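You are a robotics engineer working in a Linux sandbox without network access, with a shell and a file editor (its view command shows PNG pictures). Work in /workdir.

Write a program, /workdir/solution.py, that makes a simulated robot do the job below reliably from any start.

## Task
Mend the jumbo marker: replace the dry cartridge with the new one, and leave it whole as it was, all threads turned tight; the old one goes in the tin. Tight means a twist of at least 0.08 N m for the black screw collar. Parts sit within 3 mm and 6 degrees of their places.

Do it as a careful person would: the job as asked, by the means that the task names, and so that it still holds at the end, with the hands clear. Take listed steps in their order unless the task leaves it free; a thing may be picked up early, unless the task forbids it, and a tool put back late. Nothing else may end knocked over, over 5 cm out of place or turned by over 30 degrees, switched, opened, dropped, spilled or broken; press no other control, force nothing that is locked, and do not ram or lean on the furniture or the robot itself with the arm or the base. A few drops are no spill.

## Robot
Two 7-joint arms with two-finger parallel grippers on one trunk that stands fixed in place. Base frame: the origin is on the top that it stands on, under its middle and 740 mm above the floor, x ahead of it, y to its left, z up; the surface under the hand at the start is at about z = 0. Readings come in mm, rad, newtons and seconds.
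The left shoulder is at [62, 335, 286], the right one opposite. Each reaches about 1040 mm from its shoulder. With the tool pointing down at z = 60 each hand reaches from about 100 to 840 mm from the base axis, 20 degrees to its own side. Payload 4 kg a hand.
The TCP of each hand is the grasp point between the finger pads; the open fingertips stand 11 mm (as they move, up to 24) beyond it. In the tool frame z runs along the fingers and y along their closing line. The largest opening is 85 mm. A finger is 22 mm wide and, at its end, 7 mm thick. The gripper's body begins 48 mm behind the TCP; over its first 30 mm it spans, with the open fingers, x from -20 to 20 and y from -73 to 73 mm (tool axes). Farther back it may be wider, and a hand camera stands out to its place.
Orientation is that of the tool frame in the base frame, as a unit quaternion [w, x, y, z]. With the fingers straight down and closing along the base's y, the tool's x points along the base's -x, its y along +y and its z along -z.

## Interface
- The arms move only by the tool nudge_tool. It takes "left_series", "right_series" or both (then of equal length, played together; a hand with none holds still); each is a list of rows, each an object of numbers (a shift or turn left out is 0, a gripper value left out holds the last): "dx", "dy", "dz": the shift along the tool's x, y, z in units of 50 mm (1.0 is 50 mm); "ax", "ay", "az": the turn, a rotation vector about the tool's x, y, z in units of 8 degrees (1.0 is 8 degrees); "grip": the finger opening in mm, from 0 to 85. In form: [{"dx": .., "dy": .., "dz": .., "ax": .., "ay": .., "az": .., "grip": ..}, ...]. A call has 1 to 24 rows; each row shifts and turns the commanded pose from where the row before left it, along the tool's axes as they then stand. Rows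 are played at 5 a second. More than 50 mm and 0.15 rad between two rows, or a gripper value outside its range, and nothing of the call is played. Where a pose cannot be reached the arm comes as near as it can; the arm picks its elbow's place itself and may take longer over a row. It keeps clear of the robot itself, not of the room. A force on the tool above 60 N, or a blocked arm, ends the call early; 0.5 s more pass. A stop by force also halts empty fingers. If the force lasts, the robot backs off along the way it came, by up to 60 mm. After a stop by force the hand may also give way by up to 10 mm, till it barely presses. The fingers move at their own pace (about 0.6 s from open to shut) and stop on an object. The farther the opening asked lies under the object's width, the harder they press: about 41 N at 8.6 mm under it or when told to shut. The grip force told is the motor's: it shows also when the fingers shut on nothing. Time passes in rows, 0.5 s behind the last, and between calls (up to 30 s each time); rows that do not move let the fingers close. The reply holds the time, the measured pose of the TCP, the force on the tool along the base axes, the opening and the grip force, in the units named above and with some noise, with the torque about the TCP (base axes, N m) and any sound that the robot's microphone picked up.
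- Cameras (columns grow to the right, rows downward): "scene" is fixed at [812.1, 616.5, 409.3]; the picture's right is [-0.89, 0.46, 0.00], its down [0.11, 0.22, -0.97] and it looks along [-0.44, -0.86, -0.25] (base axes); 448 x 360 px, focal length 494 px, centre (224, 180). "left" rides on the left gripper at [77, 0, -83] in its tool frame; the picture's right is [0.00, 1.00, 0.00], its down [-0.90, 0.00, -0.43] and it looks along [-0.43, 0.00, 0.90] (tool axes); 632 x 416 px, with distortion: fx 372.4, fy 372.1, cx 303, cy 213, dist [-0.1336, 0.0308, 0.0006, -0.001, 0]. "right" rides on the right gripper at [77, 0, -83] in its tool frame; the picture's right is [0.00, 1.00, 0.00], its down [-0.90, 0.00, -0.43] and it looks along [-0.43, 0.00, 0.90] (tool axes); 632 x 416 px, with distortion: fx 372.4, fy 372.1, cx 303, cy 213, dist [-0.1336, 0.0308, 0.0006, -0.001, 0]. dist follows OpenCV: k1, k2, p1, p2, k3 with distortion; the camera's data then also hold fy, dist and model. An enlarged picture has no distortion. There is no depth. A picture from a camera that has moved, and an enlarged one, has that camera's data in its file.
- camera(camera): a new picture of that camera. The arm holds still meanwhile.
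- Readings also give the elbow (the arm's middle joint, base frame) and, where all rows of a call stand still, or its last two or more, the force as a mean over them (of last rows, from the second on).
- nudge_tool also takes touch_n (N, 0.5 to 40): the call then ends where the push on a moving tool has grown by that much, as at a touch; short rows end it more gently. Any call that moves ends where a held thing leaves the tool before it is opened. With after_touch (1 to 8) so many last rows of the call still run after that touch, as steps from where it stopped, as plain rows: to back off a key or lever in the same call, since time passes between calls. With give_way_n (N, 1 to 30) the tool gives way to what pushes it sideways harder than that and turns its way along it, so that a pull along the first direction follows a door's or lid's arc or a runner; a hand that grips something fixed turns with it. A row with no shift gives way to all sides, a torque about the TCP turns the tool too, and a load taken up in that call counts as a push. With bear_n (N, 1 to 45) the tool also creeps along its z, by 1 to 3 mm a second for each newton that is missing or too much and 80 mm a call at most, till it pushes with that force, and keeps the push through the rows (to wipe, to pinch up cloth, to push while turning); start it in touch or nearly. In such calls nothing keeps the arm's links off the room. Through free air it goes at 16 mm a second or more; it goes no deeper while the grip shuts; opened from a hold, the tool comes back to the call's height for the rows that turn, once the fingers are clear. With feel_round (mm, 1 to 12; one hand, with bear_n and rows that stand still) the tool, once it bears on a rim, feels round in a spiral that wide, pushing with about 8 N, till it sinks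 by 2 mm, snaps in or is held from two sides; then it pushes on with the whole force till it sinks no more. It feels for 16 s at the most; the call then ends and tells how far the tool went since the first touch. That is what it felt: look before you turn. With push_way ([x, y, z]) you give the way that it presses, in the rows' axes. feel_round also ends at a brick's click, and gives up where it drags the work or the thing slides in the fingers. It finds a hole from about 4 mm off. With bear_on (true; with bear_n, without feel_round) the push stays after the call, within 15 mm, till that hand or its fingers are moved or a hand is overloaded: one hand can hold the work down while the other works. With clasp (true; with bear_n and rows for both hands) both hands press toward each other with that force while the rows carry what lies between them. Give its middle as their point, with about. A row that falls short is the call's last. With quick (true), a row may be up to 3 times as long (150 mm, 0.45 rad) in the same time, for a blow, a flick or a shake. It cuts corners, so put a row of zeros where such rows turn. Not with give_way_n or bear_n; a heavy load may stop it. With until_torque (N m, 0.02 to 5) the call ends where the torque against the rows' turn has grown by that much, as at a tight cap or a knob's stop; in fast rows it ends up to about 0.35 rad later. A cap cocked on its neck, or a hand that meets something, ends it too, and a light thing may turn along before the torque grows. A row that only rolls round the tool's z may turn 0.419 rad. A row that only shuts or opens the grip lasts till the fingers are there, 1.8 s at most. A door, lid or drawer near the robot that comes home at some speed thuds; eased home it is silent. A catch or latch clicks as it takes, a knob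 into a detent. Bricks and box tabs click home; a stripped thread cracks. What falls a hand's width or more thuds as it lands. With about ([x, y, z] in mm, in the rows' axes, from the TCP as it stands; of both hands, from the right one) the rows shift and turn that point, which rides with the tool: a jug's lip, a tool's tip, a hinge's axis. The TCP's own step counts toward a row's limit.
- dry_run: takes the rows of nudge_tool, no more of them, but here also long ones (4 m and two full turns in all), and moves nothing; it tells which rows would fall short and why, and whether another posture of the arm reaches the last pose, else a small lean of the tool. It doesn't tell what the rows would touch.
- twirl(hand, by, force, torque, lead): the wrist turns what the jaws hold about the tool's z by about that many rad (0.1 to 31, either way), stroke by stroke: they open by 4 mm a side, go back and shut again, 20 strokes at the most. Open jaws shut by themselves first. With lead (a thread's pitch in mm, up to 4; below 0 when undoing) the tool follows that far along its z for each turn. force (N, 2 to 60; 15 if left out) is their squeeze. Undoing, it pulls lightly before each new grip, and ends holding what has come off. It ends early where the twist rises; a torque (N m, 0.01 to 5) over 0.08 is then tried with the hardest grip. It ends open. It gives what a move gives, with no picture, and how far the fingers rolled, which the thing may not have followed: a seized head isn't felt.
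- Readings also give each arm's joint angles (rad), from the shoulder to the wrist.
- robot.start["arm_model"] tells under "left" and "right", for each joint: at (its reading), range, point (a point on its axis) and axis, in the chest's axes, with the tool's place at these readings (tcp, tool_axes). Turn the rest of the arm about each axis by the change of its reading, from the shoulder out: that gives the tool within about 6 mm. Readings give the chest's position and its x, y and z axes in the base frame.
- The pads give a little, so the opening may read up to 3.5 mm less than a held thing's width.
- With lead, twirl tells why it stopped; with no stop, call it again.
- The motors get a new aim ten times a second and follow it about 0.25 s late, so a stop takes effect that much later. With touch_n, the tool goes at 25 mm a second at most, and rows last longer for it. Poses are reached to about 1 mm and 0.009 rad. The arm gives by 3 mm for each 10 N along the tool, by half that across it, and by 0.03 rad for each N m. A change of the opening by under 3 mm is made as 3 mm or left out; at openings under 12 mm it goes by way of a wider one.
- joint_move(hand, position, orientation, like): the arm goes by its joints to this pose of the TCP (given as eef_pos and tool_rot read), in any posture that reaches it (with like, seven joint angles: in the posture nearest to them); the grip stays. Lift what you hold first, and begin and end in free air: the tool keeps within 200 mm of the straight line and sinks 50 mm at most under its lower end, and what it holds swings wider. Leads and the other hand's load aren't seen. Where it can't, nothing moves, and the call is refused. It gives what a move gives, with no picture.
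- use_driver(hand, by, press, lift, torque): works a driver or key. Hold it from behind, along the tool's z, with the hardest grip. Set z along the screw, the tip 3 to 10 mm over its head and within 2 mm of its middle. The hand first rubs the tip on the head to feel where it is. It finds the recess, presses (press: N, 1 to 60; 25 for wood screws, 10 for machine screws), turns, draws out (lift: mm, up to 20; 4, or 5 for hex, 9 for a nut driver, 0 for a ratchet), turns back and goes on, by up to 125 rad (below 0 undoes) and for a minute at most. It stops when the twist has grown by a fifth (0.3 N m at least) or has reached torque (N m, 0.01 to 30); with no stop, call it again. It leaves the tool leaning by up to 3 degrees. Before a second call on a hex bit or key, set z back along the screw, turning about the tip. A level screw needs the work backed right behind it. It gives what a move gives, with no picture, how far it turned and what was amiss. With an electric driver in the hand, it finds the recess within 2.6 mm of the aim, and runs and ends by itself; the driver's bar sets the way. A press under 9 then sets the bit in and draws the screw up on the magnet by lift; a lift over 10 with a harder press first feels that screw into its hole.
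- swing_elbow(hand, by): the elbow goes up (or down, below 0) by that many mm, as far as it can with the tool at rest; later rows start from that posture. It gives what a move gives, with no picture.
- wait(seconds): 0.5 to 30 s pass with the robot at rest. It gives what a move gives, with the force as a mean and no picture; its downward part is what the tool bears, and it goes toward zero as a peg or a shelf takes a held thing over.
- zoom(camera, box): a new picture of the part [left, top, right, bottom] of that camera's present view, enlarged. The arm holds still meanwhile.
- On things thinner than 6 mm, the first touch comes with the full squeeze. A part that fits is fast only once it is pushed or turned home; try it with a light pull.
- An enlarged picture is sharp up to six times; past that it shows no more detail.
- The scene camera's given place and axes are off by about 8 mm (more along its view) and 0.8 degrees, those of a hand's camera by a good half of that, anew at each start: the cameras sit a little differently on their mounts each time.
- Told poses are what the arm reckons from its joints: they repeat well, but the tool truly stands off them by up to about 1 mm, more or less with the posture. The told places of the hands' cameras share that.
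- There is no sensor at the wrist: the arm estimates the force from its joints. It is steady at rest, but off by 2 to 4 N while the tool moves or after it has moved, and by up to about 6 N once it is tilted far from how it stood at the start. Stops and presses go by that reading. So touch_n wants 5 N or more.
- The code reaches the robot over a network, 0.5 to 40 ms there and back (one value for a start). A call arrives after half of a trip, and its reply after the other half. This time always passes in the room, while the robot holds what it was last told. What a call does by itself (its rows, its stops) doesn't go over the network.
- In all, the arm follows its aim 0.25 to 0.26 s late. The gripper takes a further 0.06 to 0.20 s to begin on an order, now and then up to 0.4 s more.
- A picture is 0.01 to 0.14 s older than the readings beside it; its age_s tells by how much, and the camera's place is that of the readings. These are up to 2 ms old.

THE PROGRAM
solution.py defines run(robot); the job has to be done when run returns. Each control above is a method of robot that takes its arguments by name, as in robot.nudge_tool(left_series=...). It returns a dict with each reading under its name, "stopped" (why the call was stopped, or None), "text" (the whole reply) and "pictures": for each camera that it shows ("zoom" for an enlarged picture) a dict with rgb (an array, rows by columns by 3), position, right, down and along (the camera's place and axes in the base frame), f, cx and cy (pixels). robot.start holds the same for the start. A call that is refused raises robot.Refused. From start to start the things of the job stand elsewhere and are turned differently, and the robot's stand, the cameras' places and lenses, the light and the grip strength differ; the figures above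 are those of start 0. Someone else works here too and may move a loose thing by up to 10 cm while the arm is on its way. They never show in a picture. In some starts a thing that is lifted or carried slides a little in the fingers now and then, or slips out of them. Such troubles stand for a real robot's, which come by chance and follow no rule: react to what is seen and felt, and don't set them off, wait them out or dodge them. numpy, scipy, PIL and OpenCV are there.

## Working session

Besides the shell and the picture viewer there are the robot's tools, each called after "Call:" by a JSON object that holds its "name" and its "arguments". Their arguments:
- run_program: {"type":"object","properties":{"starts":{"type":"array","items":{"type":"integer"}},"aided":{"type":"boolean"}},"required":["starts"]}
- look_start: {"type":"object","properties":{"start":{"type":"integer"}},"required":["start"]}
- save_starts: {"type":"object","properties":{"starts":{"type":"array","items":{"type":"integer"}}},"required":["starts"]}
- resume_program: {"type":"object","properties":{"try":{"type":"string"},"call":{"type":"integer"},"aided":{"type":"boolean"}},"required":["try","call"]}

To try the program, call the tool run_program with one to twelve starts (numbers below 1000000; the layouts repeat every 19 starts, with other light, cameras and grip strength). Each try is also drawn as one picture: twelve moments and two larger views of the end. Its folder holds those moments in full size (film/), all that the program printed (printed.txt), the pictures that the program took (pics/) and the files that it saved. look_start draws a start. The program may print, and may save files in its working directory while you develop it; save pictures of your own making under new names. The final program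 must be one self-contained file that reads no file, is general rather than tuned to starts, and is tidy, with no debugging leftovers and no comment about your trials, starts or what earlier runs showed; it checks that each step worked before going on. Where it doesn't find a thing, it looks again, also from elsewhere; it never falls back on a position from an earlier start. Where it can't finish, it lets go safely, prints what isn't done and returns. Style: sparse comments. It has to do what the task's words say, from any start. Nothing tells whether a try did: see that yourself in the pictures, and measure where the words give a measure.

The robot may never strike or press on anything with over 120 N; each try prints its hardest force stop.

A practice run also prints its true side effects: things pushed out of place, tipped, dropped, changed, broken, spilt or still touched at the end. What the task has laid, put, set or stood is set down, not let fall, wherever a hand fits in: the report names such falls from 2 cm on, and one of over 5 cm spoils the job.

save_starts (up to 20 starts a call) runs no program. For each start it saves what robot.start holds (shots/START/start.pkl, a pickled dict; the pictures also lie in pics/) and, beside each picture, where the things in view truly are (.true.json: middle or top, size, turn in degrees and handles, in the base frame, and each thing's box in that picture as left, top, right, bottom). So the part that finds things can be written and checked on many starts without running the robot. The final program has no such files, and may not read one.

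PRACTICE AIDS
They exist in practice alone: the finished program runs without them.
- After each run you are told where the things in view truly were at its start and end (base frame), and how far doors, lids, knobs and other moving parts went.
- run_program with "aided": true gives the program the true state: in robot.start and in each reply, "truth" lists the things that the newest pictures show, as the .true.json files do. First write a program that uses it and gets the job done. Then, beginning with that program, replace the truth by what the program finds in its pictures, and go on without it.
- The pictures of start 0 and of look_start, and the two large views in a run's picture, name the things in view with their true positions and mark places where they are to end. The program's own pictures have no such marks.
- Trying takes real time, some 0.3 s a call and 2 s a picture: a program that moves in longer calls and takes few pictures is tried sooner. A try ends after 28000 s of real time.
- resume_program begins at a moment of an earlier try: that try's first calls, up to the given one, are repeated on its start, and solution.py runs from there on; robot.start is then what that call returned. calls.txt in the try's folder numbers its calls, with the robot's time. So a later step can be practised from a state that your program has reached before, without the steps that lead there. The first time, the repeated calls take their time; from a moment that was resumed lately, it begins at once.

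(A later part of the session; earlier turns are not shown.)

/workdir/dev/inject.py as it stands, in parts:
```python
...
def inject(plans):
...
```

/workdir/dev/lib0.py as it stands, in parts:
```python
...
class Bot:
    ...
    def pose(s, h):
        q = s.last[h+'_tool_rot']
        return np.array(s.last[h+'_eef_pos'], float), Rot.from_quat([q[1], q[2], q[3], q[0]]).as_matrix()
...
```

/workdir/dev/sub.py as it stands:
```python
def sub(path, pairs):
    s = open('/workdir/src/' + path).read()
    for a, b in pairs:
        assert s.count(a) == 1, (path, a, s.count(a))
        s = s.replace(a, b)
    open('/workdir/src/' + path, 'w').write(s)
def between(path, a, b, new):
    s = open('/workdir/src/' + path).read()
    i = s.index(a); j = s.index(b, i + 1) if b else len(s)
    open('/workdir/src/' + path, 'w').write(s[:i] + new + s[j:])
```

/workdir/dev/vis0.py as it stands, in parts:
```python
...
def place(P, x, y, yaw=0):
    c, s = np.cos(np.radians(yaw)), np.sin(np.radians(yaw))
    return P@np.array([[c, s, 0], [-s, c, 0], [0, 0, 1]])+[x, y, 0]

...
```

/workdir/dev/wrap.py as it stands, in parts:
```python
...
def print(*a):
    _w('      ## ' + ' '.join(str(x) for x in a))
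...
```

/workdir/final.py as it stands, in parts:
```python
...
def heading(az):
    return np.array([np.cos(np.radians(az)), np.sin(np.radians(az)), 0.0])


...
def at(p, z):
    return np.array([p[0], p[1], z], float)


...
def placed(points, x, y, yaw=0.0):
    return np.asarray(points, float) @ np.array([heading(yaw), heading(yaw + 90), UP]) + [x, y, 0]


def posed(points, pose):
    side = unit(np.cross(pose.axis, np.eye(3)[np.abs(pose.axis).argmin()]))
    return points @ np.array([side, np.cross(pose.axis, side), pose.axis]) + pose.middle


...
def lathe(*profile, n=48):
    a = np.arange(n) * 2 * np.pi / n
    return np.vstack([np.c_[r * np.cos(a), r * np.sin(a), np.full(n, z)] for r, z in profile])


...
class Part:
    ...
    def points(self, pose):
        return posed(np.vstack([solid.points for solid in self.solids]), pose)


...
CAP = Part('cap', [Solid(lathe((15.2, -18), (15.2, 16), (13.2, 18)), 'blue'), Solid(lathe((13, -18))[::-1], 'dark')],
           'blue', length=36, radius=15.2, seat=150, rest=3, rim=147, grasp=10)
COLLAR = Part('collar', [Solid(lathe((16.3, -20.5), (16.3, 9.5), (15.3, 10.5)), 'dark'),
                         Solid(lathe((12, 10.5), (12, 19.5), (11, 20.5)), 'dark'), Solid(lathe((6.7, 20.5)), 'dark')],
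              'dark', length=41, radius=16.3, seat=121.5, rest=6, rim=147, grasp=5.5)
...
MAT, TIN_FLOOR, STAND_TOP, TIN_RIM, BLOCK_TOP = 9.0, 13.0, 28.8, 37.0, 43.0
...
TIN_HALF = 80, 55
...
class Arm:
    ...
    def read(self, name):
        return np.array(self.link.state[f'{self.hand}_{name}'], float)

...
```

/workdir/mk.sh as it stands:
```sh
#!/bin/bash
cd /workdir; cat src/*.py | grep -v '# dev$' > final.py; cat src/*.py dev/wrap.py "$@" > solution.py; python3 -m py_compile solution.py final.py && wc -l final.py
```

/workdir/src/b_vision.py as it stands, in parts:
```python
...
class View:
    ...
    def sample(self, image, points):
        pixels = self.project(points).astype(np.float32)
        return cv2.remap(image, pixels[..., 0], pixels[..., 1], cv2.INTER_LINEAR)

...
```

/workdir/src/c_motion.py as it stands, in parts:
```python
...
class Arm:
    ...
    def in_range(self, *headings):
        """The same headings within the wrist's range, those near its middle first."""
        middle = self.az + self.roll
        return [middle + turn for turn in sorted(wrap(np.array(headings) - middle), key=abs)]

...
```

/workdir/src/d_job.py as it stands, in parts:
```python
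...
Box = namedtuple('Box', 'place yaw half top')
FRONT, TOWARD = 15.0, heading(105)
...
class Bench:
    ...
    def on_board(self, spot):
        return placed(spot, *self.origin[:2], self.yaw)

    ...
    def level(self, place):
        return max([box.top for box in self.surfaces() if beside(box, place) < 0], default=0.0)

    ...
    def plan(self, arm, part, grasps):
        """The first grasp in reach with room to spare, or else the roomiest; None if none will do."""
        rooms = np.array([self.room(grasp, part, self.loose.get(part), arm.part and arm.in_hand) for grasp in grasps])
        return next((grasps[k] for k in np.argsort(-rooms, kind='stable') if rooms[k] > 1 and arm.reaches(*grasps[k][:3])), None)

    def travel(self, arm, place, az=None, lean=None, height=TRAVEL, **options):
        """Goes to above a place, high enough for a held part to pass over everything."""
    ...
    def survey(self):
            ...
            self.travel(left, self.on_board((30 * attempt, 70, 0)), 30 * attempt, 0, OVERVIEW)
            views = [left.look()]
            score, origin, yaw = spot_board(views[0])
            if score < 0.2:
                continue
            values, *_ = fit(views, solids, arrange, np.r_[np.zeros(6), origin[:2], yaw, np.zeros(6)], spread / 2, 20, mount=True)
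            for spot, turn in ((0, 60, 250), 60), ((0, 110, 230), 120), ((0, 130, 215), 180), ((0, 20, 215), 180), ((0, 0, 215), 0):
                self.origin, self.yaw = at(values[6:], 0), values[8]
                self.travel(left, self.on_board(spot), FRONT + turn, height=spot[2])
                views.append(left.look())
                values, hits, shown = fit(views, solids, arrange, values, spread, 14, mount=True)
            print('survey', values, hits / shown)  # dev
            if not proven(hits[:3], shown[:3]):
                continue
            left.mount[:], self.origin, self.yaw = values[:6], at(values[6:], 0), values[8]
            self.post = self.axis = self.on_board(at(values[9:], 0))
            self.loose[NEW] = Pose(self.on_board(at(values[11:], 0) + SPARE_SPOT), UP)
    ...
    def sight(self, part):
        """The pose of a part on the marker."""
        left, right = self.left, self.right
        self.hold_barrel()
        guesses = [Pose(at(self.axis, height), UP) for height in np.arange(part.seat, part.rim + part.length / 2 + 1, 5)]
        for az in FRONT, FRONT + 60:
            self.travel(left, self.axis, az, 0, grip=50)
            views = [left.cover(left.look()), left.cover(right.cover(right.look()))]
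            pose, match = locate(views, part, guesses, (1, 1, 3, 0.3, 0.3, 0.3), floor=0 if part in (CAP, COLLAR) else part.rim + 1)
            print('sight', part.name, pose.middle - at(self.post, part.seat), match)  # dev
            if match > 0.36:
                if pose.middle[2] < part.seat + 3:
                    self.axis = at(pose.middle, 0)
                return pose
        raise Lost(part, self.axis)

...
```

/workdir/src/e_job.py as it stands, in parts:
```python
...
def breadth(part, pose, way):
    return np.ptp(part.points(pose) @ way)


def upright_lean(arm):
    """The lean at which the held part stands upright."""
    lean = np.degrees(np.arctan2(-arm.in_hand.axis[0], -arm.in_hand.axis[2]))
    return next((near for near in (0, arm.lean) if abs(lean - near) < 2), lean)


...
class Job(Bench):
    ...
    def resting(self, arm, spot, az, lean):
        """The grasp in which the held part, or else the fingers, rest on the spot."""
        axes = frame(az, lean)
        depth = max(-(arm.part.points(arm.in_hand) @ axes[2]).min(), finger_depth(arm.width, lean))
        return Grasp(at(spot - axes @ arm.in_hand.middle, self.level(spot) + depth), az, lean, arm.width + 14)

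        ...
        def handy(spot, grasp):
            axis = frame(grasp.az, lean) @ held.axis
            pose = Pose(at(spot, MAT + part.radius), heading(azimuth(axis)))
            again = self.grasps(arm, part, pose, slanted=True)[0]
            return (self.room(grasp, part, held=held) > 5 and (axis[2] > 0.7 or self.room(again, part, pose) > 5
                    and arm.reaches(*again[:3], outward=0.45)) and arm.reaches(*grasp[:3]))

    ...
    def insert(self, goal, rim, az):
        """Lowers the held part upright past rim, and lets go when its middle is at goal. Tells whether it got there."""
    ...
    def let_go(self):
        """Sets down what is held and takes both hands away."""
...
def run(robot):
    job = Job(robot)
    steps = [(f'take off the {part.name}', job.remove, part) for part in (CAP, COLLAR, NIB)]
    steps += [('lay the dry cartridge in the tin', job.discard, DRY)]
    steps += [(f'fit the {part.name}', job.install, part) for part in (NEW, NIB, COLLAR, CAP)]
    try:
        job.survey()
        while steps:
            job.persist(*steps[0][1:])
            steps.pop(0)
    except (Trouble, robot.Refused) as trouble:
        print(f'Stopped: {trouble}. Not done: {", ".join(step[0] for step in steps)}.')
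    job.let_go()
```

View /workdir/runs/039_start207/film.png

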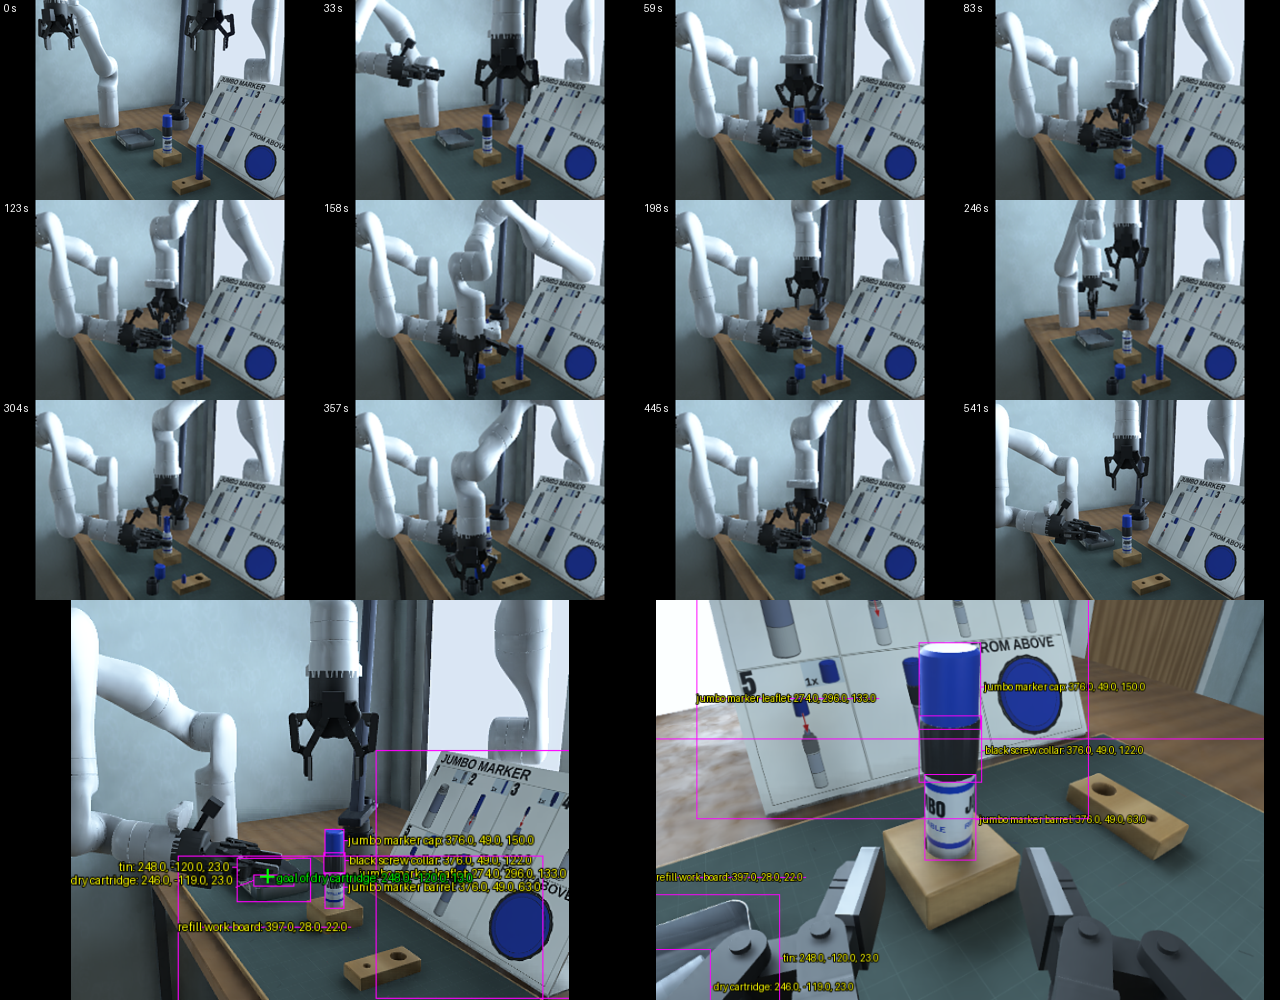

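```bash
cd /workdir && ls -d runs/*_start17 runs/*_start36 runs/*_start55; for d in $(ls -d runs/*_start17 runs/*_start36 runs/*_start55 | tail -3); do echo $d; grep -o '^[0-9]* [a-z]* [lr]\|BAR([^)]*)' $d/log.txt | grep -B1 BAR | paste - - - | cut -c1-80 | head -30; done; grep -n ' r t' runs/039_start207/log.txt | cut -c1-230 | head -50
```

```text
runs/011_start17
runs/021_start17
runs/023_start17
runs/024_start17
runs/027_start17
runs/028_start17
runs/029_start17
runs/029_start36
runs/029_start55
runs/030_start55
runs/032_start36
runs/032_start55
runs/030_start55
BAR(375,49,63,45,0)		
runs/032_start36
BAR(375,49,63,45,0)	--	29 nud r
BAR(375,50,63,45,0)	--	37 nud l
BAR(375,49,63,45,0)	38 nud l	BAR(374,50,63,45,0)
--	92 nud l	BAR(375,50,63,45,0)
93 nud l	BAR(374,50,63,45,0)	--
95 nud l	BAR(375,50,63,45,0)	--
100 nud l	BAR(374,50,63,45,0)	101 nud l
BAR(375,50,63,45,0)	--	104 nud l
BAR(375,49,63,45,0)	105 nud l	BAR(375,50,63,45,0)
106 nud l	BAR(374,50,63,45,0)	107 nud l
BAR(375,50,63,45,0)	--	139 nud r
BAR(374,50,63,45,0)	140 nud r	BAR(375,50,63,45,0)
--	169 nud l	BAR(375,50,67,45,0)
170 nud l	BAR(375,50,63,45,0)	--
255 nud l	BAR(375,49,63,45,0)	--
322 nud l	BAR(375,49,64,46,0)	323 nud l
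BAR(375,49,63,46,0)	--	338 nud l
BAR(376,49,63,46,0)	339 nud l	BAR(375,49,63,46,0)
--	351 nud l	BAR(376,49,63,46,0)
352 nud l	BAR(375,49,63,46,0)	--
354 twi l	BAR(375,49,63,42,0)	355 twi l
BAR(375,49,63,33,0)		
runs/032_start55
BAR(375,49,63,45,0)	--	29 nud r
BAR(375,50,63,45,0)	--	37 nud l
BAR(375,49,63,45,0)	38 nud l	BAR(375,50,63,45,0)
--	57 nud l	BAR(374,50,63,45,0)
58 nud l	BAR(375,49,63,45,0)	59 nud l
BAR(374,50,63,45,0)	--	61 nud l
BAR(375,50,63,45,0)	--	63 nud l
BAR(374,49,63,45,0)	64 nud l	BAR(375,49,63,45,0)
65 nud l	BAR(374,49,63,45,0)	66 nud l
BAR(374,50,63,45,0)	67 nud l	BAR(375,50,63,45,0)
--	69 nud l	BAR(375,49,63,45,0)
--	72 nud l	BAR(374,50,63,45,0)
73 nud l	BAR(375,50,63,45,0)	--
75 nud l	BAR(375,49,63,45,0)	--
78 nud l	BAR(375,50,63,45,0)	--
80 nud r	BAR(374,50,63,45,0)	--
185 nud r	BAR(375,50,63,45,0)	--
208 nud l	BAR(375,50,71,45,0)	209 nud l
BAR(375,50,63,45,0)	--	227 nud r
BAR(375,49,63,45,0)	--	377 nud l
BAR(376,49,63,46,0)	--	389 nud l
BAR(376,49,63,46,1)	390 nud l	BAR(376,49,63,46,0)
391 nud l	BAR(376,49,63,46,1)	--
396 nud l	BAR(375,49,63,46,0)	397 nud l
BAR(376,49,63,46,1)	--	406 twi l
BAR(376,49,63,37,0)	407 twi l	BAR(376,49,63,31,0)
--	443 nud l	BAR(376,49,63,31,1)
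--	450 nud r	BAR(375,49,63,31,0)
2:1 nud r t2 [306.2,-126.1,329.9] az0.0 ln0.0 F[-1.8,-2.1,0.2] Tz-0.18 w85.1 g0 oz384.2 J[2.0,0.0,1.3,1.8,-0.0,1.4,2.5] 
27:24 joi r t33 [414.9,-95.4,300.0] az-74.9 ln-80.0 F[-1.0,1.9,-1.7] Tz-0.21 w85.1 g0 oz270.3 J[-0.2,0.7,-0.1,1.9,2.0,-1.6,-0.6] 
29:26 nud r t34 [408.2,-76.2,129.3] az-74.9 ln-80.1 F[-1.3,0.1,-0.4] Tz-0.41 w49.9 g0 oz270.4 J[-0.2,1.1,-0.1,1.9,2.0,-1.4,-0.2] 
31:28 nud r t36 [390.4,-9.2,91.8] az-74.9 ln-80.0 F[-1.2,-0.3,-1.6] Tz-0.3 w50.4 g0 oz270.2 J[-0.1,1.2,-0.2,1.9,1.9,-1.2,-0.1] 
34:30 nud r t37 [376.4,41.6,81.6] az-74.9 ln-80.0 F[0.0,-0.6,-1.9] Tz-0.2 w49.9 g0 oz270.3 J[0.0,1.2,-0.3,1.9,1.8,-1.2,-0.1] 
35:31 nud r t38 [377.7,41.5,82.0] az-74.9 ln-79.9 F[-0.2,0.4,-1.2] Tz-0.23 w49.9 g0 oz270.3 J[0.0,1.2,-0.3,1.9,1.8,-1.2,-0.1] 
36:32 nud r t39 [377.5,41.5,82.0] az-75.0 ln-80.0 F[-0.7,0.4,-0.8] Tz-0.23 w30.1 g41 oz270.3 J[0.0,1.2,-0.3,1.9,1.8,-1.2,-0.1] 
49:44 nud r t52 [377.5,41.1,81.9] az-74.9 ln-79.9 F[-1.4,-1.2,-1.1] Tz-0.23 w29.6 g41 oz205.0 J[0.0,1.2,-0.3,1.9,1.8,-1.2,-0.1] touch=8 >> stopped in row 3 (right hand): the force on the tool changed by as much as was asked; the c
51:45 nud r t53 [377.4,41.1,81.8] az-74.9 ln-80.0 F[-1.4,-1.4,0.9] Tz-0.23 w29.6 g40 oz205.1 J[0.0,1.2,-0.3,1.9,1.8,-1.2,-0.1] 
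95:87 nud r t150 [377.3,41.1,81.5] az-74.9 ln-80.0 F[0.5,-0.9,-2.4] Tz-0.04 w29.6 g41 oz188.2 J[0.0,1.2,-0.3,1.9,1.8,-1.2,-0.1] touch=8 >> stopped in row 3 (right hand): the force on the tool changed by as much as was asked; the c
97:88 nud r t151 [377.3,41.1,81.5] az-74.9 ln-80.0 F[0.7,-1.0,-2.4] Tz-0.03 w29.6 g41 oz188.2 J[0.0,1.2,-0.3,1.9,1.8,-1.2,-0.1] 
123:112 nud r t180 [377.1,40.9,81.5] az-74.9 ln-79.9 F[0.6,-0.5,-1.3] Tz-0.12 w29.6 g41 oz196.2 J[0.0,1.2,-0.3,1.9,1.8,-1.2,-0.1] touch=8 >> stopped in row 3 (right hand): the force on the tool changed by as much as was asked; the
125:113 nud r t180 [377.2,40.9,81.5] az-74.9 ln-79.9 F[0.5,-0.4,-1.4] Tz-0.12 w29.6 g41 oz196.2 J[0.0,1.2,-0.3,1.9,1.8,-1.2,-0.1] 
157:142 nud r t209 [377.1,41.0,81.9] az-75.0 ln-80.0 F[-2.0,-1.4,-0.2] Tz-0.44 w29.6 g41 oz172.7 J[0.0,1.2,-0.3,1.9,1.8,-1.2,-0.1] touch=8 >> stopped in row 3 (right hand): the force on the tool changed by as much as was asked; th
159:143 nud r t210 [377.0,40.9,81.9] az-75.0 ln-80.0 F[-2.3,-1.8,1.6] Tz-0.45 w29.6 g40 oz172.7 J[0.0,1.2,-0.3,1.9,1.8,-1.2,-0.1] 
177:160 nud r t227 [376.9,40.7,81.8] az-75.0 ln-80.0 F[-0.6,-0.7,-0.4] Tz-0.08 w29.6 g41 oz251.3 J[-0.0,1.2,-0.3,1.9,1.8,-1.2,-0.1] touch=8 >> stopped in row 3 (right hand): the force on the tool changed by as much as was asked; t
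179:161 nud r t228 [376.9,40.7,81.8] az-74.7 ln-80.0 F[-0.6,-0.6,-0.8] Tz-0.07 w29.6 g41 oz251.1 J[-0.0,1.2,-0.3,1.9,1.8,-1.2,-0.1] 
185:166 nud r t230 [376.9,40.8,80.4] az-74.9 ln-80.0 F[-1.4,0.1,-2.2] Tz-0.24 w50.4 g0 oz245.3 J[-0.0,1.2,-0.3,1.9,1.8,-1.2,-0.1] 
186:167 nud r t232 [395.8,-26.7,92.8] az-75.1 ln-79.9 F[-0.4,1.1,-2.1] Tz-0.1 w50.4 g0 oz245.3 J[-0.1,1.2,-0.2,1.9,1.9,-1.3,-0.2] 
187:168 nud r t233 [394.1,-19.9,197.9] az-74.9 ln-89.7 F[-2.1,-0.3,-4.2] Tz-0.53 w50.4 g0 oz245.2 J[-0.2,1.0,-0.3,1.9,1.9,-1.4,-0.2] 
190:170 nud r t234 [376.7,42.3,196.9] az-74.9 ln-89.8 F[-2.0,-1.4,-2.5] Tz-0.44 w50.4 g0 oz245.2 J[-0.1,1.1,-0.3,2.0,1.8,-1.3,-0.2] 
191:171 nud r t235 [377.8,42.3,196.8] az-74.9 ln-89.8 F[-1.9,-2.1,-2.9] Tz-0.39 w50.4 g0 oz245.2 J[-0.1,1.1,-0.3,2.0,1.8,-1.3,-0.2] 
192:172 nud r t236 [377.4,42.2,196.7] az-74.8 ln-89.8 F[-2.7,-1.9,-3.6] Tz-0.13 w19.5 g41 oz245.2 J[-0.1,1.1,-0.3,2.0,1.8,-1.3,-0.2] 
195:175 nud r t240 [377.4,41.8,210.3] az-75.0 ln-89.7 F[-1.3,-0.7,-1.2] Tz-0.37 w19.5 g41 oz302.5 J[-0.1,1.0,-0.3,2.0,1.8,-1.3,-0.2] 
196:176 nud r t245 [247.8,-118.2,220.7] az-75.1 ln0.0 F[-2.3,-0.4,-2.2] Tz-0.1 w19.5 g41 oz302.4 J[2.2,0.2,1.6,2.1,2.9,-1.0,-1.8] 
199:178 nud r t246 [247.6,-120.3,130.8] az-75.1 ln-0.1 F[-2.8,0.0,-0.9] Tz-0.23 w19.5 g41 oz302.6 J[1.8,0.4,1.2,2.3,2.6,-0.8,-1.5] 
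203:181 nud r t248 [248.4,-120.3,245.5] az-75.0 ln0.1 F[-3.7,-0.9,-0.9] Tz-0.16 w19.5 g41 oz302.4 J[2.4,0.2,1.8,2.1,2.9,-1.1,-1.8] 
204:182 nud r t249 [246.2,-118.1,245.7] az-116.1 ln0.2 F[-3.3,-0.1,-1.9] Tz-0.11 w19.5 g42 oz302.5 J[2.2,0.5,1.9,2.1,2.6,-1.3,-2.1] 
205:183 nud r t251 [245.3,-119.1,69.2] az-115.8 ln0.3 F[-2.1,-1.0,-1.3] Tz0.07 w19.5 g41 oz302.7 J[1.7,0.7,1.2,2.4,2.1,-0.8,-1.7] 
206:184 nud r t254 [244.6,-119.2,37.1] az-115.8 ln0.3 F[-3.1,-1.1,-0.5] Tz-0.08 w19.5 g41 oz302.5 J[1.6,0.8,1.1,2.4,2.0,-0.7,-1.6] touch=6.0 >> stopped in row 13 (right hand): the force on the tool changed by as much as was asked;
207:185 nud r t255 [244.6,-119.2,37.0] az-115.8 ln0.3 F[-3.5,-1.1,-0.6] Tz-0.05 w33.9 g0 oz302.5 J[1.6,0.8,1.1,2.4,2.0,-0.7,-1.6] 
208:186 nud r t256 [245.1,-118.7,62.3] az-115.8 ln0.2 F[-3.4,-0.7,-1.0] Tz-0.08 w33.9 g0 oz302.5 J[1.7,0.7,1.2,2.4,2.1,-0.8,-1.7] 
209:187 nud r t257 [245.6,-118.6,209.7] az-115.9 ln0.4 F[-4.5,-0.7,-1.5] Tz-0.07 w85.1 g0 oz302.4 J[2.1,0.5,1.8,2.2,2.6,-1.1,-2.1] 
212:189 nud r t259 [248.3,-123.1,210.1] az-136.0 ln0.2 F[-2.5,0.1,-2.6] Tz0.05 w85.1 g0 oz302.5 J[2.1,0.6,1.8,2.2,2.5,-1.2,-2.3] 
222:197 nud r t264 [247.7,-123.1,300.2] az-135.8 ln0.1 F[-3.0,-1.2,-1.6] Tz-0.17 w85.1 g0 oz268.4 J[2.2,0.5,2.1,2.0,2.7,-1.5,-2.4] 
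223:198 joi r t271 [414.4,-95.9,300.1] az-75.0 ln-79.9 F[-1.0,1.0,-2.9] Tz-0.15 w85.1 g0 oz268.5 J[-0.2,0.7,-0.1,1.9,2.0,-1.6,-0.6] 
224:199 nud r t272 [409.1,-76.3,129.5] az-75.1 ln-80.3 F[0.6,-0.4,-1.3] Tz0.0 w50.4 g0 oz268.7 J[-0.2,1.1,-0.1,1.9,2.0,-1.4,-0.2] 
225:200 nud r t273 [391.7,-8.0,91.4] az-74.8 ln-80.1 F[0.7,-0.4,-1.1] Tz0.09 w50.4 g0 oz268.5 J[-0.1,1.2,-0.2,1.9,1.9,-1.2,-0.1] 
226:201 nud r t275 [377.8,42.4,81.0] az-75.0 ln-80.2 F[0.6,-1.8,-1.0] Tz-0.15 w50.4 g0 oz268.4 J[0.0,1.2,-0.3,1.9,1.8,-1.2,-0.1] 
227:202 nud r t275 [378.1,41.9,81.1] az-74.9 ln-80.0 F[0.6,-1.8,-1.0] Tz-0.15 w50.4 g0 oz268.5 J[0.0,1.2,-0.3,1.9,1.8,-1.2,-0.1] 
228:203 nud r t277 [377.7,41.9,81.2] az-75.0 ln-80.1 F[-0.6,-1.4,-0.6] Tz0.0 w30.1 g41 oz268.5 J[0.0,1.2,-0.3,1.9,1.8,-1.2,-0.1] 
455:407 nud r t539 [377.7,40.6,80.9] az-74.9 ln-80.5 F[-0.3,0.3,-1.0] Tz0.0 w50.9 g0 oz269.9 J[0.0,1.2,-0.3,1.9,1.8,-1.2,-0.1] 
456:408 nud r t540 [396.5,-27.1,91.9] az-75.0 ln-80.3 F[-1.5,0.8,-2.1] Tz-0.28 w50.9 g0 oz269.9 J[-0.1,1.2,-0.2,1.9,1.9,-1.3,-0.2] 
457:409 nud r t541 [404.7,-56.3,111.8] az-75.0 ln-80.4 F[0.3,-0.2,-2.7] Tz-0.22 w50.9 g0 oz269.8 J[-0.2,1.1,-0.2,1.9,2.0,-1.3,-0.2] 
```

```bash
cd /workdir && cp -r src old/src_v2d && awk 'length>130{print FILENAME":"FNR": "length": "$0}' src/*.py | grep -v '# dev$'; python3 - <<'E'
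import ast,re
s=open('/workdir/final.py').read()
t=ast.parse(s)
names=[n.name for n in ast.walk(t) if isinstance(n,(ast.FunctionDef,ast.ClassDef))]
for n in t.body:
    if isinstance(n,ast.Assign):
        names+=[x.id for g in n.targets for x in ast.walk(g) if isinstance(x,ast.Name)]
print('unused:',[n for n in set(names) if len(re.findall(r'\b'+n+r'\b',s))<2])
print([ (i+1,l.strip()) for i,l in enumerate(s.split('\n')) if '#' in l and '-----' not in l])
E
```

```text
src/b_vision.py:162: 139:             hole, lip = (np.median(view.sample(view.rgb.sum(2) + 1, posed(lathe((r, z)), pose)[None])) for r in (radius / 2, radius + 1.3))
src/d_job.py:56: 133:         return [Box(self.post - back * TOWARD, FRONT, half, top) for back, half, top in ((25, (52, 45), 105), (220, (48, 160), 215))]
src/d_job.py:59: 131:         leaflet = [Box(self.on_board((x, 0, 0)), self.yaw, (half, 330), top) for x, half, top in ((-175, 30, 80), (-280, 75, 270))]
src/d_job.py:60: 145:         walls = [Box(placed(side * way * (*TIN_HALF, 0), *self.tin.place[:2], self.tin.yaw), self.tin.yaw, (1 - way[:2]) * TIN_HALF + 3, TIN_RIM)
src/d_job.py:125: 132:             for spot, turn in ((0, 60, 250), 60), ((0, 110, 230), 120), ((0, 130, 215), 180), ((0, 20, 215), 180), ((0, 0, 215), 0):
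src/d_job.py:244: 146:         if match < 0.45 or np.hypot(*(pose.middle - self.post)[:2]) < 15 or part.points(pose)[:, 2].min() < min(self.level(pose.middle), MAT) - 5:
src/d_job.py:262: 132:             pose, match = locate(views, part, guesses, (1, 1, 3, 0.3, 0.3, 0.3), floor=0 if part in (CAP, COLLAR) else part.rim + 1)
src/e_job.py:84: 133:             ways += [(along, way, lean, breadth(part, pose, heading(way + 90)) + 10) for along in (0, 4, -4, 8, -8) for lean in leans
src/e_job.py:205: 135:         grasp = next((grasp for spot, grasp in ways if handy(spot, grasp)), None) or self.plan(arm, part, [grasp for _, grasp in ways])
src/e_job.py:343: 145:         grasp = self.plan(right, part, [self.resting(right, self.tin.place, az, lean) for az in sorted(ways, key=lambda az: abs(az - right.az))])
src/e_job.py:362: 131:         if left.part and not self.insert(at(self.axis, part.seat + part.rest), part.rim, FRONT + 180 * (upright_lean(left) < -10)):
unused: []
[(88, '# A convex shape, the colour that sets it off, and the own z above which its outline shows.'), (89, '# A flat one shows only from the side on which its points run anticlockwise.'), (100, 'seat: float     # height of its middle in the whole marker'), (101, 'rest: int       # how far above the seat it stops when only laid on'), (102, 'rim: float      # height at which it meets the rest of the marker'), (103, 'grasp: float    # height of the TCP above its middle'), (106, 'slack: float = 3.5    # how far above its rest it may stick and still be let go'), (127, "# Heights, and spots in the board's frame, whose origin is under the marker."), (341, '# Behind the fingers, in tool axes: wrist, the box under it, camera.'), (947, '# Next to the block or the stand, the jaws may have to close along its side.'), (999, '#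 A cartridge that sits low is first pulled up by its end, and then taken afresh.')]
```

```bash
cd /workdir && python3 - <<'E'
import sys; sys.path.insert(0,'dev')
from sub import *
sub('b_vision.py', [
("""            hole, lip = (np.median(view.sample(view.rgb.sum(2) + 1, posed(lathe((r, z)), pose)[None])) for r in (radius / 2, radius + 1.3))
""", """            rings = [posed(lathe((r, z)), pose) for r in (radius / 2, radius + 1.3)]
            hole, lip = np.median(view.sample(view.rgb.sum(2) + 1, np.array(rings)), axis=1)
"""),
])
sub('d_job.py', [
("""        return [Box(self.post - back * TOWARD, FRONT, half, top) for back, half, top in ((25, (52, 45), 105), (220, (48, 160), 215))]
""", """        return [Box(self.post - 25 * TOWARD, FRONT, (52, 45), 105), Box(self.post - 220 * TOWARD, FRONT, (48, 160), 215)]
"""),
("""        leaflet = [Box(self.on_board((x, 0, 0)), self.yaw, (half, 330), top) for x, half, top in ((-175, 30, 80), (-280, 75, 270))]
        walls = [Box(placed(side * way * (*TIN_HALF, 0), *self.tin.place[:2], self.tin.yaw), self.tin.yaw, (1 - way[:2]) * TIN_HALF + 3, TIN_RIM)
""", """        place, yaw, *_ = self.tin
        leaflet = [Box(self.on_board((x, 0, 0)), self.yaw, (half, 330), top)
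                   for x, half, top in ((-175, 30, 80), (-280, 75, 270))]
        walls = [Box(placed(side * way * (*TIN_HALF, 0), *place[:2], yaw), yaw, (1 - way[:2]) * TIN_HALF + 3, TIN_RIM)
"""),
("""            for spot, turn in ((0, 60, 250), 60), ((0, 110, 230), 120), ((0, 130, 215), 180), ((0, 20, 215), 180), ((0, 0, 215), 0):
""", """            for aside, height, turn in (60, 250, 60), (110, 230, 120), (130, 215, 180), (20, 215, 180), (0, 215, 0):
"""),
("self.travel(left, self.on_board(spot), FRONT + turn, height=spot[2])", "self.travel(left, self.on_board((0, aside, 0)), FRONT + turn, height=height)"),
("""        if match < 0.45 or np.hypot(*(pose.middle - self.post)[:2]) < 15 or part.points(pose)[:, 2].min() < min(self.level(pose.middle), MAT) - 5:
            return None
""", """        if match < 0.45 or np.hypot(*(pose.middle - self.post)[:2]) < 15:
            return None
        if part.points(pose)[:, 2].min() < min(self.level(pose.middle), MAT) - 5:
            return None
"""),
("""        for az in FRONT, FRONT + 60:
""", """        floor = 0 if part in (CAP, COLLAR) else part.rim + 1
        for az in FRONT, FRONT + 60:
"""),
("floor=0 if part in (CAP, COLLAR) else part.rim + 1)", "floor=floor)"),
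])
sub('e_job.py', [
("""            ways += [(along, way, lean, breadth(part, pose, heading(way + 90)) + 10) for along in (0, 4, -4, 8, -8) for lean in leans
                     for way in arm.in_range(az + 90, az - 90) + arm.in_range(*self.yaw + np.arange(0, 360, 90))]
""", """            headings = arm.in_range(az + 90, az - 90) + arm.in_range(*self.yaw + np.arange(0, 360, 90))
            ways += [(along, way, lean, breadth(part, pose, heading(way + 90)) + 10)
                     for along in (0, 4, -4, 8, -8) for lean in leans for way in headings]
"""),
("""        grasp = next((grasp for spot, grasp in ways if handy(spot, grasp)), None) or self.plan(arm, part, [grasp for _, grasp in ways])
""", """        grasp = next((grasp for spot, grasp in ways if handy(spot, grasp)), None)
        grasp = grasp or self.plan(arm, part, [grasp for _, grasp in ways])
"""),
("""        grasp = self.plan(right, part, [self.resting(right, self.tin.place, az, lean) for az in sorted(ways, key=lambda az: abs(az - right.az))])
""", """        ways.sort(key=lambda az: abs(az - right.az))
        grasp = self.plan(right, part, [self.resting(right, self.tin.place, az, lean) for az in ways])
"""),
("""        if left.part and not self.insert(at(self.axis, part.seat + part.rest), part.rim, FRONT + 180 * (upright_lean(left) < -10)):
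""", """        goal = at(self.axis, part.seat + part.rest)
        if left.part and not self.insert(goal, part.rim, FRONT + 180 * (upright_lean(left) < -10)):
"""),
("    except (Trouble, robot.Refused) as trouble:\n        print(f'Stopped: {trouble}. Not done: {\", \".join(step[0] for step in steps)}.')\n    job.let_go()",
 "    except (Trouble, robot.Refused) as trouble:\n        print(f'Stopped: {trouble}. Not done: {\", \".join(step[0] for step in steps)}.')\n    finally:\n        job.let_go()"),
])
E
cat > dev/q1.py <<'E'
inject(lambda key: {0: [('cap', 1, .0)], 1: [('cap', 2, .5)], 2: [('collar', 1, .3)], 3: [('collar', 2, .9)], 5: [('nib', 1, .9)], 6: [('nib', 2, .1)], 7: [('nib', 2, .8)], 8: [('new', 1, .1)], 11: [('new', 1, .7)], 13: [('dry', 1, .6)], 17: [('collar', 2, .4)], 36: [('nib', 2, .6)]}.get(key, []))
E
./mk.sh dev/inject.py dev/q1.py
```

```text
1273 final.py
```

Call:
{"name": "run_program", "arguments": {"starts": [0,1,2,3,5,6,7,8,11,13,17,36], "aided": true}}

```text
start 0: the program ran to its end; ended at 666 s after 501 calls; force stops 0; side effects: none; picture: runs/040_start0/film.png
truly, at the start (base frame, mm): cartridge middle [424.0, 170.0, 69.0], turned 90.0 degrees; black screw collar middle [430.0, 0.0, 122.0], turned 90.0 degrees; jumbo marker cap middle [430.0, 0.0, 150.0], turned 90.0 degrees; tin top [460.0, -210.0, 13.0], turned 90.0 degrees; tin middle [460.0, -210.0, 23.0], turned 90.0 degrees; jumbo marker barrel middle [430.0, 0.0, 63.0], turned 90.0 degrees; jumbo marker leaflet middle [184.0, -44.0, 133.0], turned 92.0 degrees; refill work board middle [460.0, 0.0, 22.0], turned 90.0 degrees
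truly, at the end (base frame, mm): black screw collar middle [429.0, 0.0, 122.0], turned -3.0 degrees; jumbo marker cap middle [429.0, 0.0, 150.0], turned -92.0 degrees; dry cartridge middle [459.0, -213.0, 23.0], turned 22.0 degrees; tin top [460.0, -210.0, 13.0], turned 90.0 degrees; jumbo marker barrel middle [429.0, 0.0, 63.0], turned 88.0 degrees; tin middle [460.0, -210.0, 23.0], turned 90.0 degrees; refill work board middle [460.0, 0.0, 22.0], turned 90.0 degrees; jumbo marker leaflet middle [184.0, -44.0, 133.0], turned 92.0 degrees

start 1: the program ran to its end; ended at 563 s after 451 calls; force stops 0; side effects: jumbo cap on the floor; picture: runs/040_start1/film.png
truly, at the start (base frame, mm): cartridge middle [424.0, 170.0, 69.0], turned 90.0 degrees; black screw collar middle [430.0, 0.0, 122.0], turned 90.0 degrees; jumbo marker cap middle [430.0, 0.0, 150.0], turned 90.0 degrees; tin top [460.0, -210.0, 13.0], turned 90.0 degrees; jumbo marker barrel middle [430.0, 0.0, 63.0], turned 90.0 degrees; jumbo marker leaflet middle [184.0, 8.0, 133.0], turned 92.0 degrees; tin middle [460.0, -210.0, 23.0], turned 90.0 degrees; refill work board middle [460.0, 0.0, 22.0], turned 90.0 degrees
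truly, at the end (base frame, mm): felt nib middle [430.0, -1.0, 138.0], turned 88.0 degrees; black screw collar middle [430.0, 0.0, 122.0], turned -153.0 degrees; dry cartridge middle [458.0, -205.0, 23.0], turned 22.0 degrees; tin top [460.0, -210.0, 13.0], turned 90.0 degrees; jumbo marker barrel middle [430.0, 0.0, 63.0], turned 88.0 degrees; jumbo marker leaflet middle [184.0, 8.0, 133.0], turned 92.0 degrees; tin middle [460.0, -210.0, 23.0], turned 90.0 degrees; refill work board middle [460.0, 0.0, 22.0], turned 90.0 degrees

start 2: the program ran to its end; ended at 672 s after 522 calls; force stops 0; side effects: none; picture: runs/040_start2/film.png
truly, at the start (base frame, mm): cartridge middle [474.0, 170.0, 69.0], turned 90.0 degrees; black screw collar middle [480.0, 0.0, 122.0], turned 90.0 degrees; jumbo marker cap middle [480.0, 0.0, 150.0], turned 90.0 degrees; tin top [510.0, -210.0, 13.0], turned 90.0 degrees; jumbo marker barrel middle [480.0, 0.0, 63.0], turned 90.0 degrees; tin middle [510.0, -210.0, 23.0], turned 90.0 degrees; refill work board middle [510.0, 0.0, 22.0], turned 90.0 degrees; jumbo marker leaflet middle [231.0, -30.0, 133.0], turned 88.0 degrees
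truly, at the end (base frame, mm): black screw collar middle [480.0, -1.0, 122.0], turned 146.0 degrees; jumbo marker cap middle [480.0, -1.0, 150.0], turned 90.0 degrees; dry cartridge middle [507.0, -213.0, 23.0], turned 18.0 degrees; tin top [510.0, -210.0, 13.0], turned 90.0 degrees; jumbo marker barrel middle [480.0, -1.0, 63.0], turned 76.0 degrees; tin middle [510.0, -210.0, 23.0], turned 90.0 degrees; refill work board middle [510.0, 0.0, 22.0], turned 90.0 degrees; jumbo marker leaflet middle [231.0, -30.0, 133.0], turned 88.0 degrees

start 3: the program ran to its end; ended at 577 s after 536 calls; force stops 0; side effects: none; picture: runs/040_start3/film.png
truly, at the start (base frame, mm): cartridge middle [424.0, 170.0, 69.0], turned 90.0 degrees; black screw collar middle [430.0, 0.0, 122.0], turned 90.0 degrees; jumbo marker cap middle [430.0, 0.0, 150.0], turned 90.0 degrees; tin top [460.0, -210.0, 13.0], turned 90.0 degrees; jumbo marker barrel middle [430.0, 0.0, 63.0], turned 90.0 degrees; refill work board middle [460.0, 0.0, 22.0], turned 90.0 degrees; jumbo marker leaflet middle [178.0, -26.0, 133.0], turned 93.0 degrees; tin middle [460.0, -210.0, 23.0], turned 90.0 degrees
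truly, at the end (base frame, mm): cartridge middle [429.0, -1.0, 74.0], turned 90.0 degrees; felt nib middle [429.0, -2.0, 138.0], turned -96.0 degrees; black screw collar middle [480.0, 53.0, 48.0], turned 74.0 degrees; jumbo marker cap middle [502.0, 82.0, 27.0], turned 89.0 degrees; dry cartridge middle [458.0, -208.0, 23.0], turned 22.0 degrees; tin top [460.0, -210.0, 13.0], turned 90.0 degrees; tin middle [460.0, -210.0, 23.0], turned 90.0 degrees; jumbo marker barrel middle [429.0, -1.0, 63.0], turned 90.0 degrees; refill work board middle [460.0, 0.0, 22.0], turned 90.0 degrees; jumbo marker leaflet middle [178.0, -26.0, 133.0], turned 93.0 degrees

start 5: the program ran to its end; ended at 690 s after 499 calls; force stops 0; side effects: none; picture: runs/040_start5/film.png
truly, at the start (base frame, mm): cartridge middle [424.0, 220.0, 69.0], turned 90.0 degrees; black screw collar middle [430.0, 50.0, 122.0], turned 90.0 degrees; jumbo marker cap middle [430.0, 50.0, 150.0], turned 90.0 degrees; tin top [460.0, -160.0, 13.0], turned 90.0 degrees; tin middle [460.0, -160.0, 23.0], turned 90.0 degrees; jumbo marker barrel middle [430.0, 50.0, 63.0], turned 90.0 degrees; refill work board middle [460.0, 50.0, 22.0], turned 90.0 degrees; jumbo marker leaflet middle [183.0, 52.0, 133.0], turned 92.0 degrees
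truly, at the end (base frame, mm): felt nib middle [431.0, 49.0, 138.0], turned 180.0 degrees; black screw collar middle [431.0, 49.0, 122.0], turned -149.0 degrees; jumbo marker cap middle [431.0, 49.0, 150.0], turned 90.0 degrees; dry cartridge middle [456.0, -159.0, 23.0], turned 22.0 degrees; tin top [460.0, -160.0, 13.0], turned 90.0 degrees; jumbo marker barrel middle [431.0, 49.0, 63.0], turned 90.0 degrees; tin middle [460.0, -160.0, 23.0], turned 90.0 degrees; refill work board middle [460.0, 50.0, 22.0], turned 90.0 degrees; jumbo marker leaflet middle [183.0, 52.0, 133.0], turned 92.0 degrees

start 6: the program ran to its end; ended at 680 s after 557 calls; force stops 0; side effects: none; picture: runs/040_start6/film.png
truly, at the start (base frame, mm): cartridge middle [424.0, 220.0, 69.0], turned 90.0 degrees; black screw collar middle [430.0, 50.0, 122.0], turned 90.0 degrees; jumbo marker cap middle [430.0, 50.0, 150.0], turned 90.0 degrees; tin top [460.0, -160.0, 13.0], turned 90.0 degrees; tin middle [460.0, -160.0, 23.0], turned 90.0 degrees; jumbo marker barrel middle [430.0, 50.0, 63.0], turned 90.0 degrees; jumbo marker leaflet middle [180.0, 9.0, 133.0], turned 87.0 degrees; refill work board middle [460.0, 50.0, 22.0], turned 90.0 degrees
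truly, at the end (base frame, mm): felt nib middle [430.0, 50.0, 138.0], turned 119.0 degrees; black screw collar middle [430.0, 50.0, 122.0], turned -152.0 degrees; jumbo marker cap middle [430.0, 50.0, 150.0], turned 90.0 degrees; dry cartridge middle [459.0, -160.0, 23.0], turned 22.0 degrees; tin top [460.0, -160.0, 13.0], turned 90.0 degrees; jumbo marker barrel middle [430.0, 50.0, 63.0], turned 88.0 degrees; tin middle [460.0, -160.0, 23.0], turned 90.0 degrees; refill work board middle [460.0, 50.0, 22.0], turned 90.0 degrees; jumbo marker leaflet middle [180.0, 9.0, 133.0], turned 87.0 degrees

start 7: the program ran to its end; ended at 644 s after 518 calls; force stops 0; side effects: none; picture: runs/040_start7/film.png
truly, at the start (base frame, mm): cartridge middle [474.0, 170.0, 69.0], turned 90.0 degrees; black screw collar middle [480.0, 0.0, 122.0], turned 90.0 degrees; jumbo marker cap middle [480.0, 0.0, 150.0], turned 90.0 degrees; tin top [510.0, -210.0, 13.0], turned 90.0 degrees; jumbo marker barrel middle [480.0, 0.0, 63.0], turned 90.0 degrees; jumbo marker leaflet middle [229.0, -17.0, 133.0], turned 88.0 degrees; refill work board middle [510.0, 0.0, 22.0], turned 90.0 degrees; tin middle [510.0, -210.0, 23.0], turned 90.0 degrees
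truly, at the end (base frame, mm): felt nib middle [480.0, -1.0, 138.0], turned 27.0 degrees; black screw collar middle [480.0, -1.0, 122.0], turned -153.0 degrees; jumbo marker cap middle [480.0, -1.0, 150.0], turned 90.0 degrees; dry cartridge middle [508.0, -212.0, 23.0], turned 22.0 degrees; tin top [510.0, -210.0, 13.0], turned 90.0 degrees; jumbo marker barrel middle [480.0, -1.0, 63.0], turned 87.0 degrees; tin middle [510.0, -210.0, 23.0], turned 90.0 degrees; refill work board middle [510.0, 0.0, 22.0], turned 90.0 degrees; jumbo marker leaflet middle [229.0, -17.0, 133.0], turned 88.0 degrees

start 8: the program ran to its end; ended at 566 s after 447 calls; force stops 0; side effects: none; picture: runs/040_start8/film.png
truly, at the start (base frame, mm): cartridge middle [424.0, 170.0, 69.0], turned 90.0 degrees; black screw collar middle [430.0, 0.0, 122.0], turned 90.0 degrees; jumbo marker cap middle [430.0, 0.0, 150.0], turned 90.0 degrees; tin top [460.0, -210.0, 13.0], turned 90.0 degrees; tin middle [460.0, -210.0, 23.0], turned 90.0 degrees; jumbo marker barrel middle [430.0, 0.0, 63.0], turned 90.0 degrees; jumbo marker leaflet middle [174.0, -28.0, 133.0], turned 88.0 degrees; refill work board middle [460.0, 0.0, 22.0], turned 90.0 degrees
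truly, at the end (base frame, mm): cartridge middle [431.0, -1.0, 74.0], turned 102.0 degrees; felt nib middle [431.0, -1.0, 138.0], turned 88.0 degrees; black screw collar middle [431.0, -1.0, 122.0], turned -152.0 degrees; jumbo marker cap middle [431.0, -1.0, 150.0], turned 90.0 degrees; dry cartridge middle [459.0, -211.0, 23.0], turned 22.0 degrees; tin top [461.0, -210.0, 13.0], turned 90.0 degrees; jumbo marker barrel middle [431.0, -1.0, 63.0], turned 88.0 degrees; tin middle [461.0, -210.0, 23.0], turned 90.0 degrees; refill work board middle [461.0, 0.0, 22.0], turned 90.0 degrees; jumbo marker leaflet middle [174.0, -28.0, 133.0], turned 88.0 degrees

start 11: the program ran to its end; ended at 588 s after 445 calls; force stops 0; side effects: none; picture: runs/040_start11/film.png
truly, at the start (base frame, mm): cartridge middle [424.0, 220.0, 69.0], turned 90.0 degrees; black screw collar middle [430.0, 50.0, 122.0], turned 90.0 degrees; jumbo marker cap middle [430.0, 50.0, 150.0], turned 90.0 degrees; tin top [460.0, -160.0, 13.0], turned 90.0 degrees; tin middle [460.0, -160.0, 23.0], turned 90.0 degrees; jumbo marker barrel middle [430.0, 50.0, 63.0], turned 90.0 degrees; jumbo marker leaflet middle [179.0, -51.0, 133.0], turned 94.0 degrees; refill work board middle [460.0, 50.0, 22.0], turned 90.0 degrees
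truly, at the end (base frame, mm): cartridge middle [431.0, 50.0, 74.0], turned 75.0 degrees; black screw collar middle [431.0, 50.0, 122.0], turned -150.0 degrees; jumbo marker cap middle [431.0, 50.0, 150.0], turned 90.0 degrees; dry cartridge middle [461.0, -159.0, 23.0], turned 22.0 degrees; tin top [460.0, -160.0, 13.0], turned 90.0 degrees; jumbo marker barrel middle [431.0, 50.0, 63.0], turned 90.0 degrees; tin middle [460.0, -160.0, 23.0], turned 90.0 degrees; refill work board middle [460.0, 50.0, 22.0], turned 90.0 degrees; jumbo marker leaflet middle [179.0, -51.0, 133.0], turned 94.0 degrees

start 13: the program ran to its end; ended at 562 s after 414 calls; force stops 0; side effects: none; picture: runs/040_start13/film.png
truly, at the start (base frame, mm): cartridge middle [424.0, 170.0, 69.0], turned 90.0 degrees; black screw collar middle [430.0, 0.0, 122.0], turned 90.0 degrees; jumbo marker cap middle [430.0, 0.0, 150.0], turned 90.0 degrees; tin top [460.0, -210.0, 13.0], turned 90.0 degrees; jumbo marker barrel middle [430.0, 0.0, 63.0], turned 90.0 degrees; jumbo marker leaflet middle [189.0, -6.0, 133.0], turned 90.0 degrees; refill work board middle [460.0, 0.0, 22.0], turned 90.0 degrees; tin middle [460.0, -210.0, 23.0], turned 90.0 degrees
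truly, at the end (base frame, mm): black screw collar middle [431.0, -1.0, 122.0], turned -152.0 degrees; jumbo marker cap middle [431.0, -1.0, 150.0], turned 90.0 degrees; dry cartridge middle [462.0, -208.0, 23.0], turned 178.0 degrees; tin top [460.0, -210.0, 13.0], turned 90.0 degrees; jumbo marker barrel middle [431.0, -1.0, 63.0], turned 87.0 degrees; tin middle [460.0, -210.0, 23.0], turned 90.0 degrees; refill work board middle [461.0, 0.0, 22.0], turned 90.0 degrees; jumbo marker leaflet middle [189.0, -6.0, 133.0], turned 90.0 degrees

start 17: the program ran to its end; ended at 850 s after 653 calls; force stops 0; side effects: none; picture: runs/040_start17/film.png
truly, at the start (base frame, mm): cartridge middle [491.0, 174.0, 69.0], turned 45.0 degrees; black screw collar middle [375.0, 49.0, 122.0], turned 45.0 degrees; jumbo marker cap middle [375.0, 49.0, 150.0], turned 45.0 degrees; tin top [247.0, -120.0, 13.0], turned 45.0 degrees; jumbo marker leaflet middle [273.0, 299.0, 133.0], turned 43.0 degrees; jumbo marker barrel middle [375.0, 49.0, 63.0], turned 45.0 degrees; tin middle [247.0, -120.0, 23.0], turned 45.0 degrees; refill work board middle [396.0, 28.0, 22.0], turned 45.0 degrees
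truly, at the end (base frame, mm): black screw collar middle [375.0, 49.0, 122.0], turned 128.0 degrees; jumbo marker cap middle [375.0, 49.0, 150.0], turned 45.0 degrees; dry cartridge middle [246.0, -123.0, 23.0], turned -25.0 degrees; jumbo marker barrel middle [375.0, 49.0, 63.0], turned 36.0 degrees; refill work board middle [396.0, 28.0, 22.0], turned 45.0 degrees; tin middle [247.0, -120.0, 23.0], turned 45.0 degrees; jumbo marker leaflet middle [273.0, 299.0, 133.0], turned 43.0 degrees

start 36: the program ran to its end; ended at 622 s after 469 calls; force stops 0; side effects: none; picture: runs/040_start36/film.png
truly, at the start (base frame, mm): cartridge middle [491.0, 174.0, 69.0], turned 45.0 degrees; black screw collar middle [375.0, 49.0, 122.0], turned 45.0 degrees; jumbo marker cap middle [375.0, 49.0, 150.0], turned 45.0 degrees; tin top [247.0, -120.0, 13.0], turned 45.0 degrees; jumbo marker leaflet middle [273.0, 300.0, 133.0], turned 42.0 degrees; jumbo marker barrel middle [375.0, 49.0, 63.0], turned 45.0 degrees; tin middle [247.0, -120.0, 23.0], turned 45.0 degrees; refill work board middle [396.0, 28.0, 22.0], turned 45.0 degrees
truly, at the end (base frame, mm): cartridge middle [375.0, 49.0, 74.0], turned 30.0 degrees; felt nib middle [375.0, 49.0, 138.0], turned 120.0 degrees; black screw collar middle [375.0, 49.0, 122.0], turned 147.0 degrees; jumbo marker cap middle [375.0, 49.0, 150.0], turned 45.0 degrees; dry cartridge middle [247.0, -119.0, 23.0], turned -26.0 degrees; jumbo marker barrel middle [375.0, 49.0, 63.0], turned 30.0 degrees; refill work board middle [396.0, 28.0, 22.0], turned 45.0 degrees; tin middle [248.0, -120.0, 23.0], turned 45.0 degrees; jumbo marker leaflet middle [273.0, 300.0, 133.0], turned 42.0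 degrees
```

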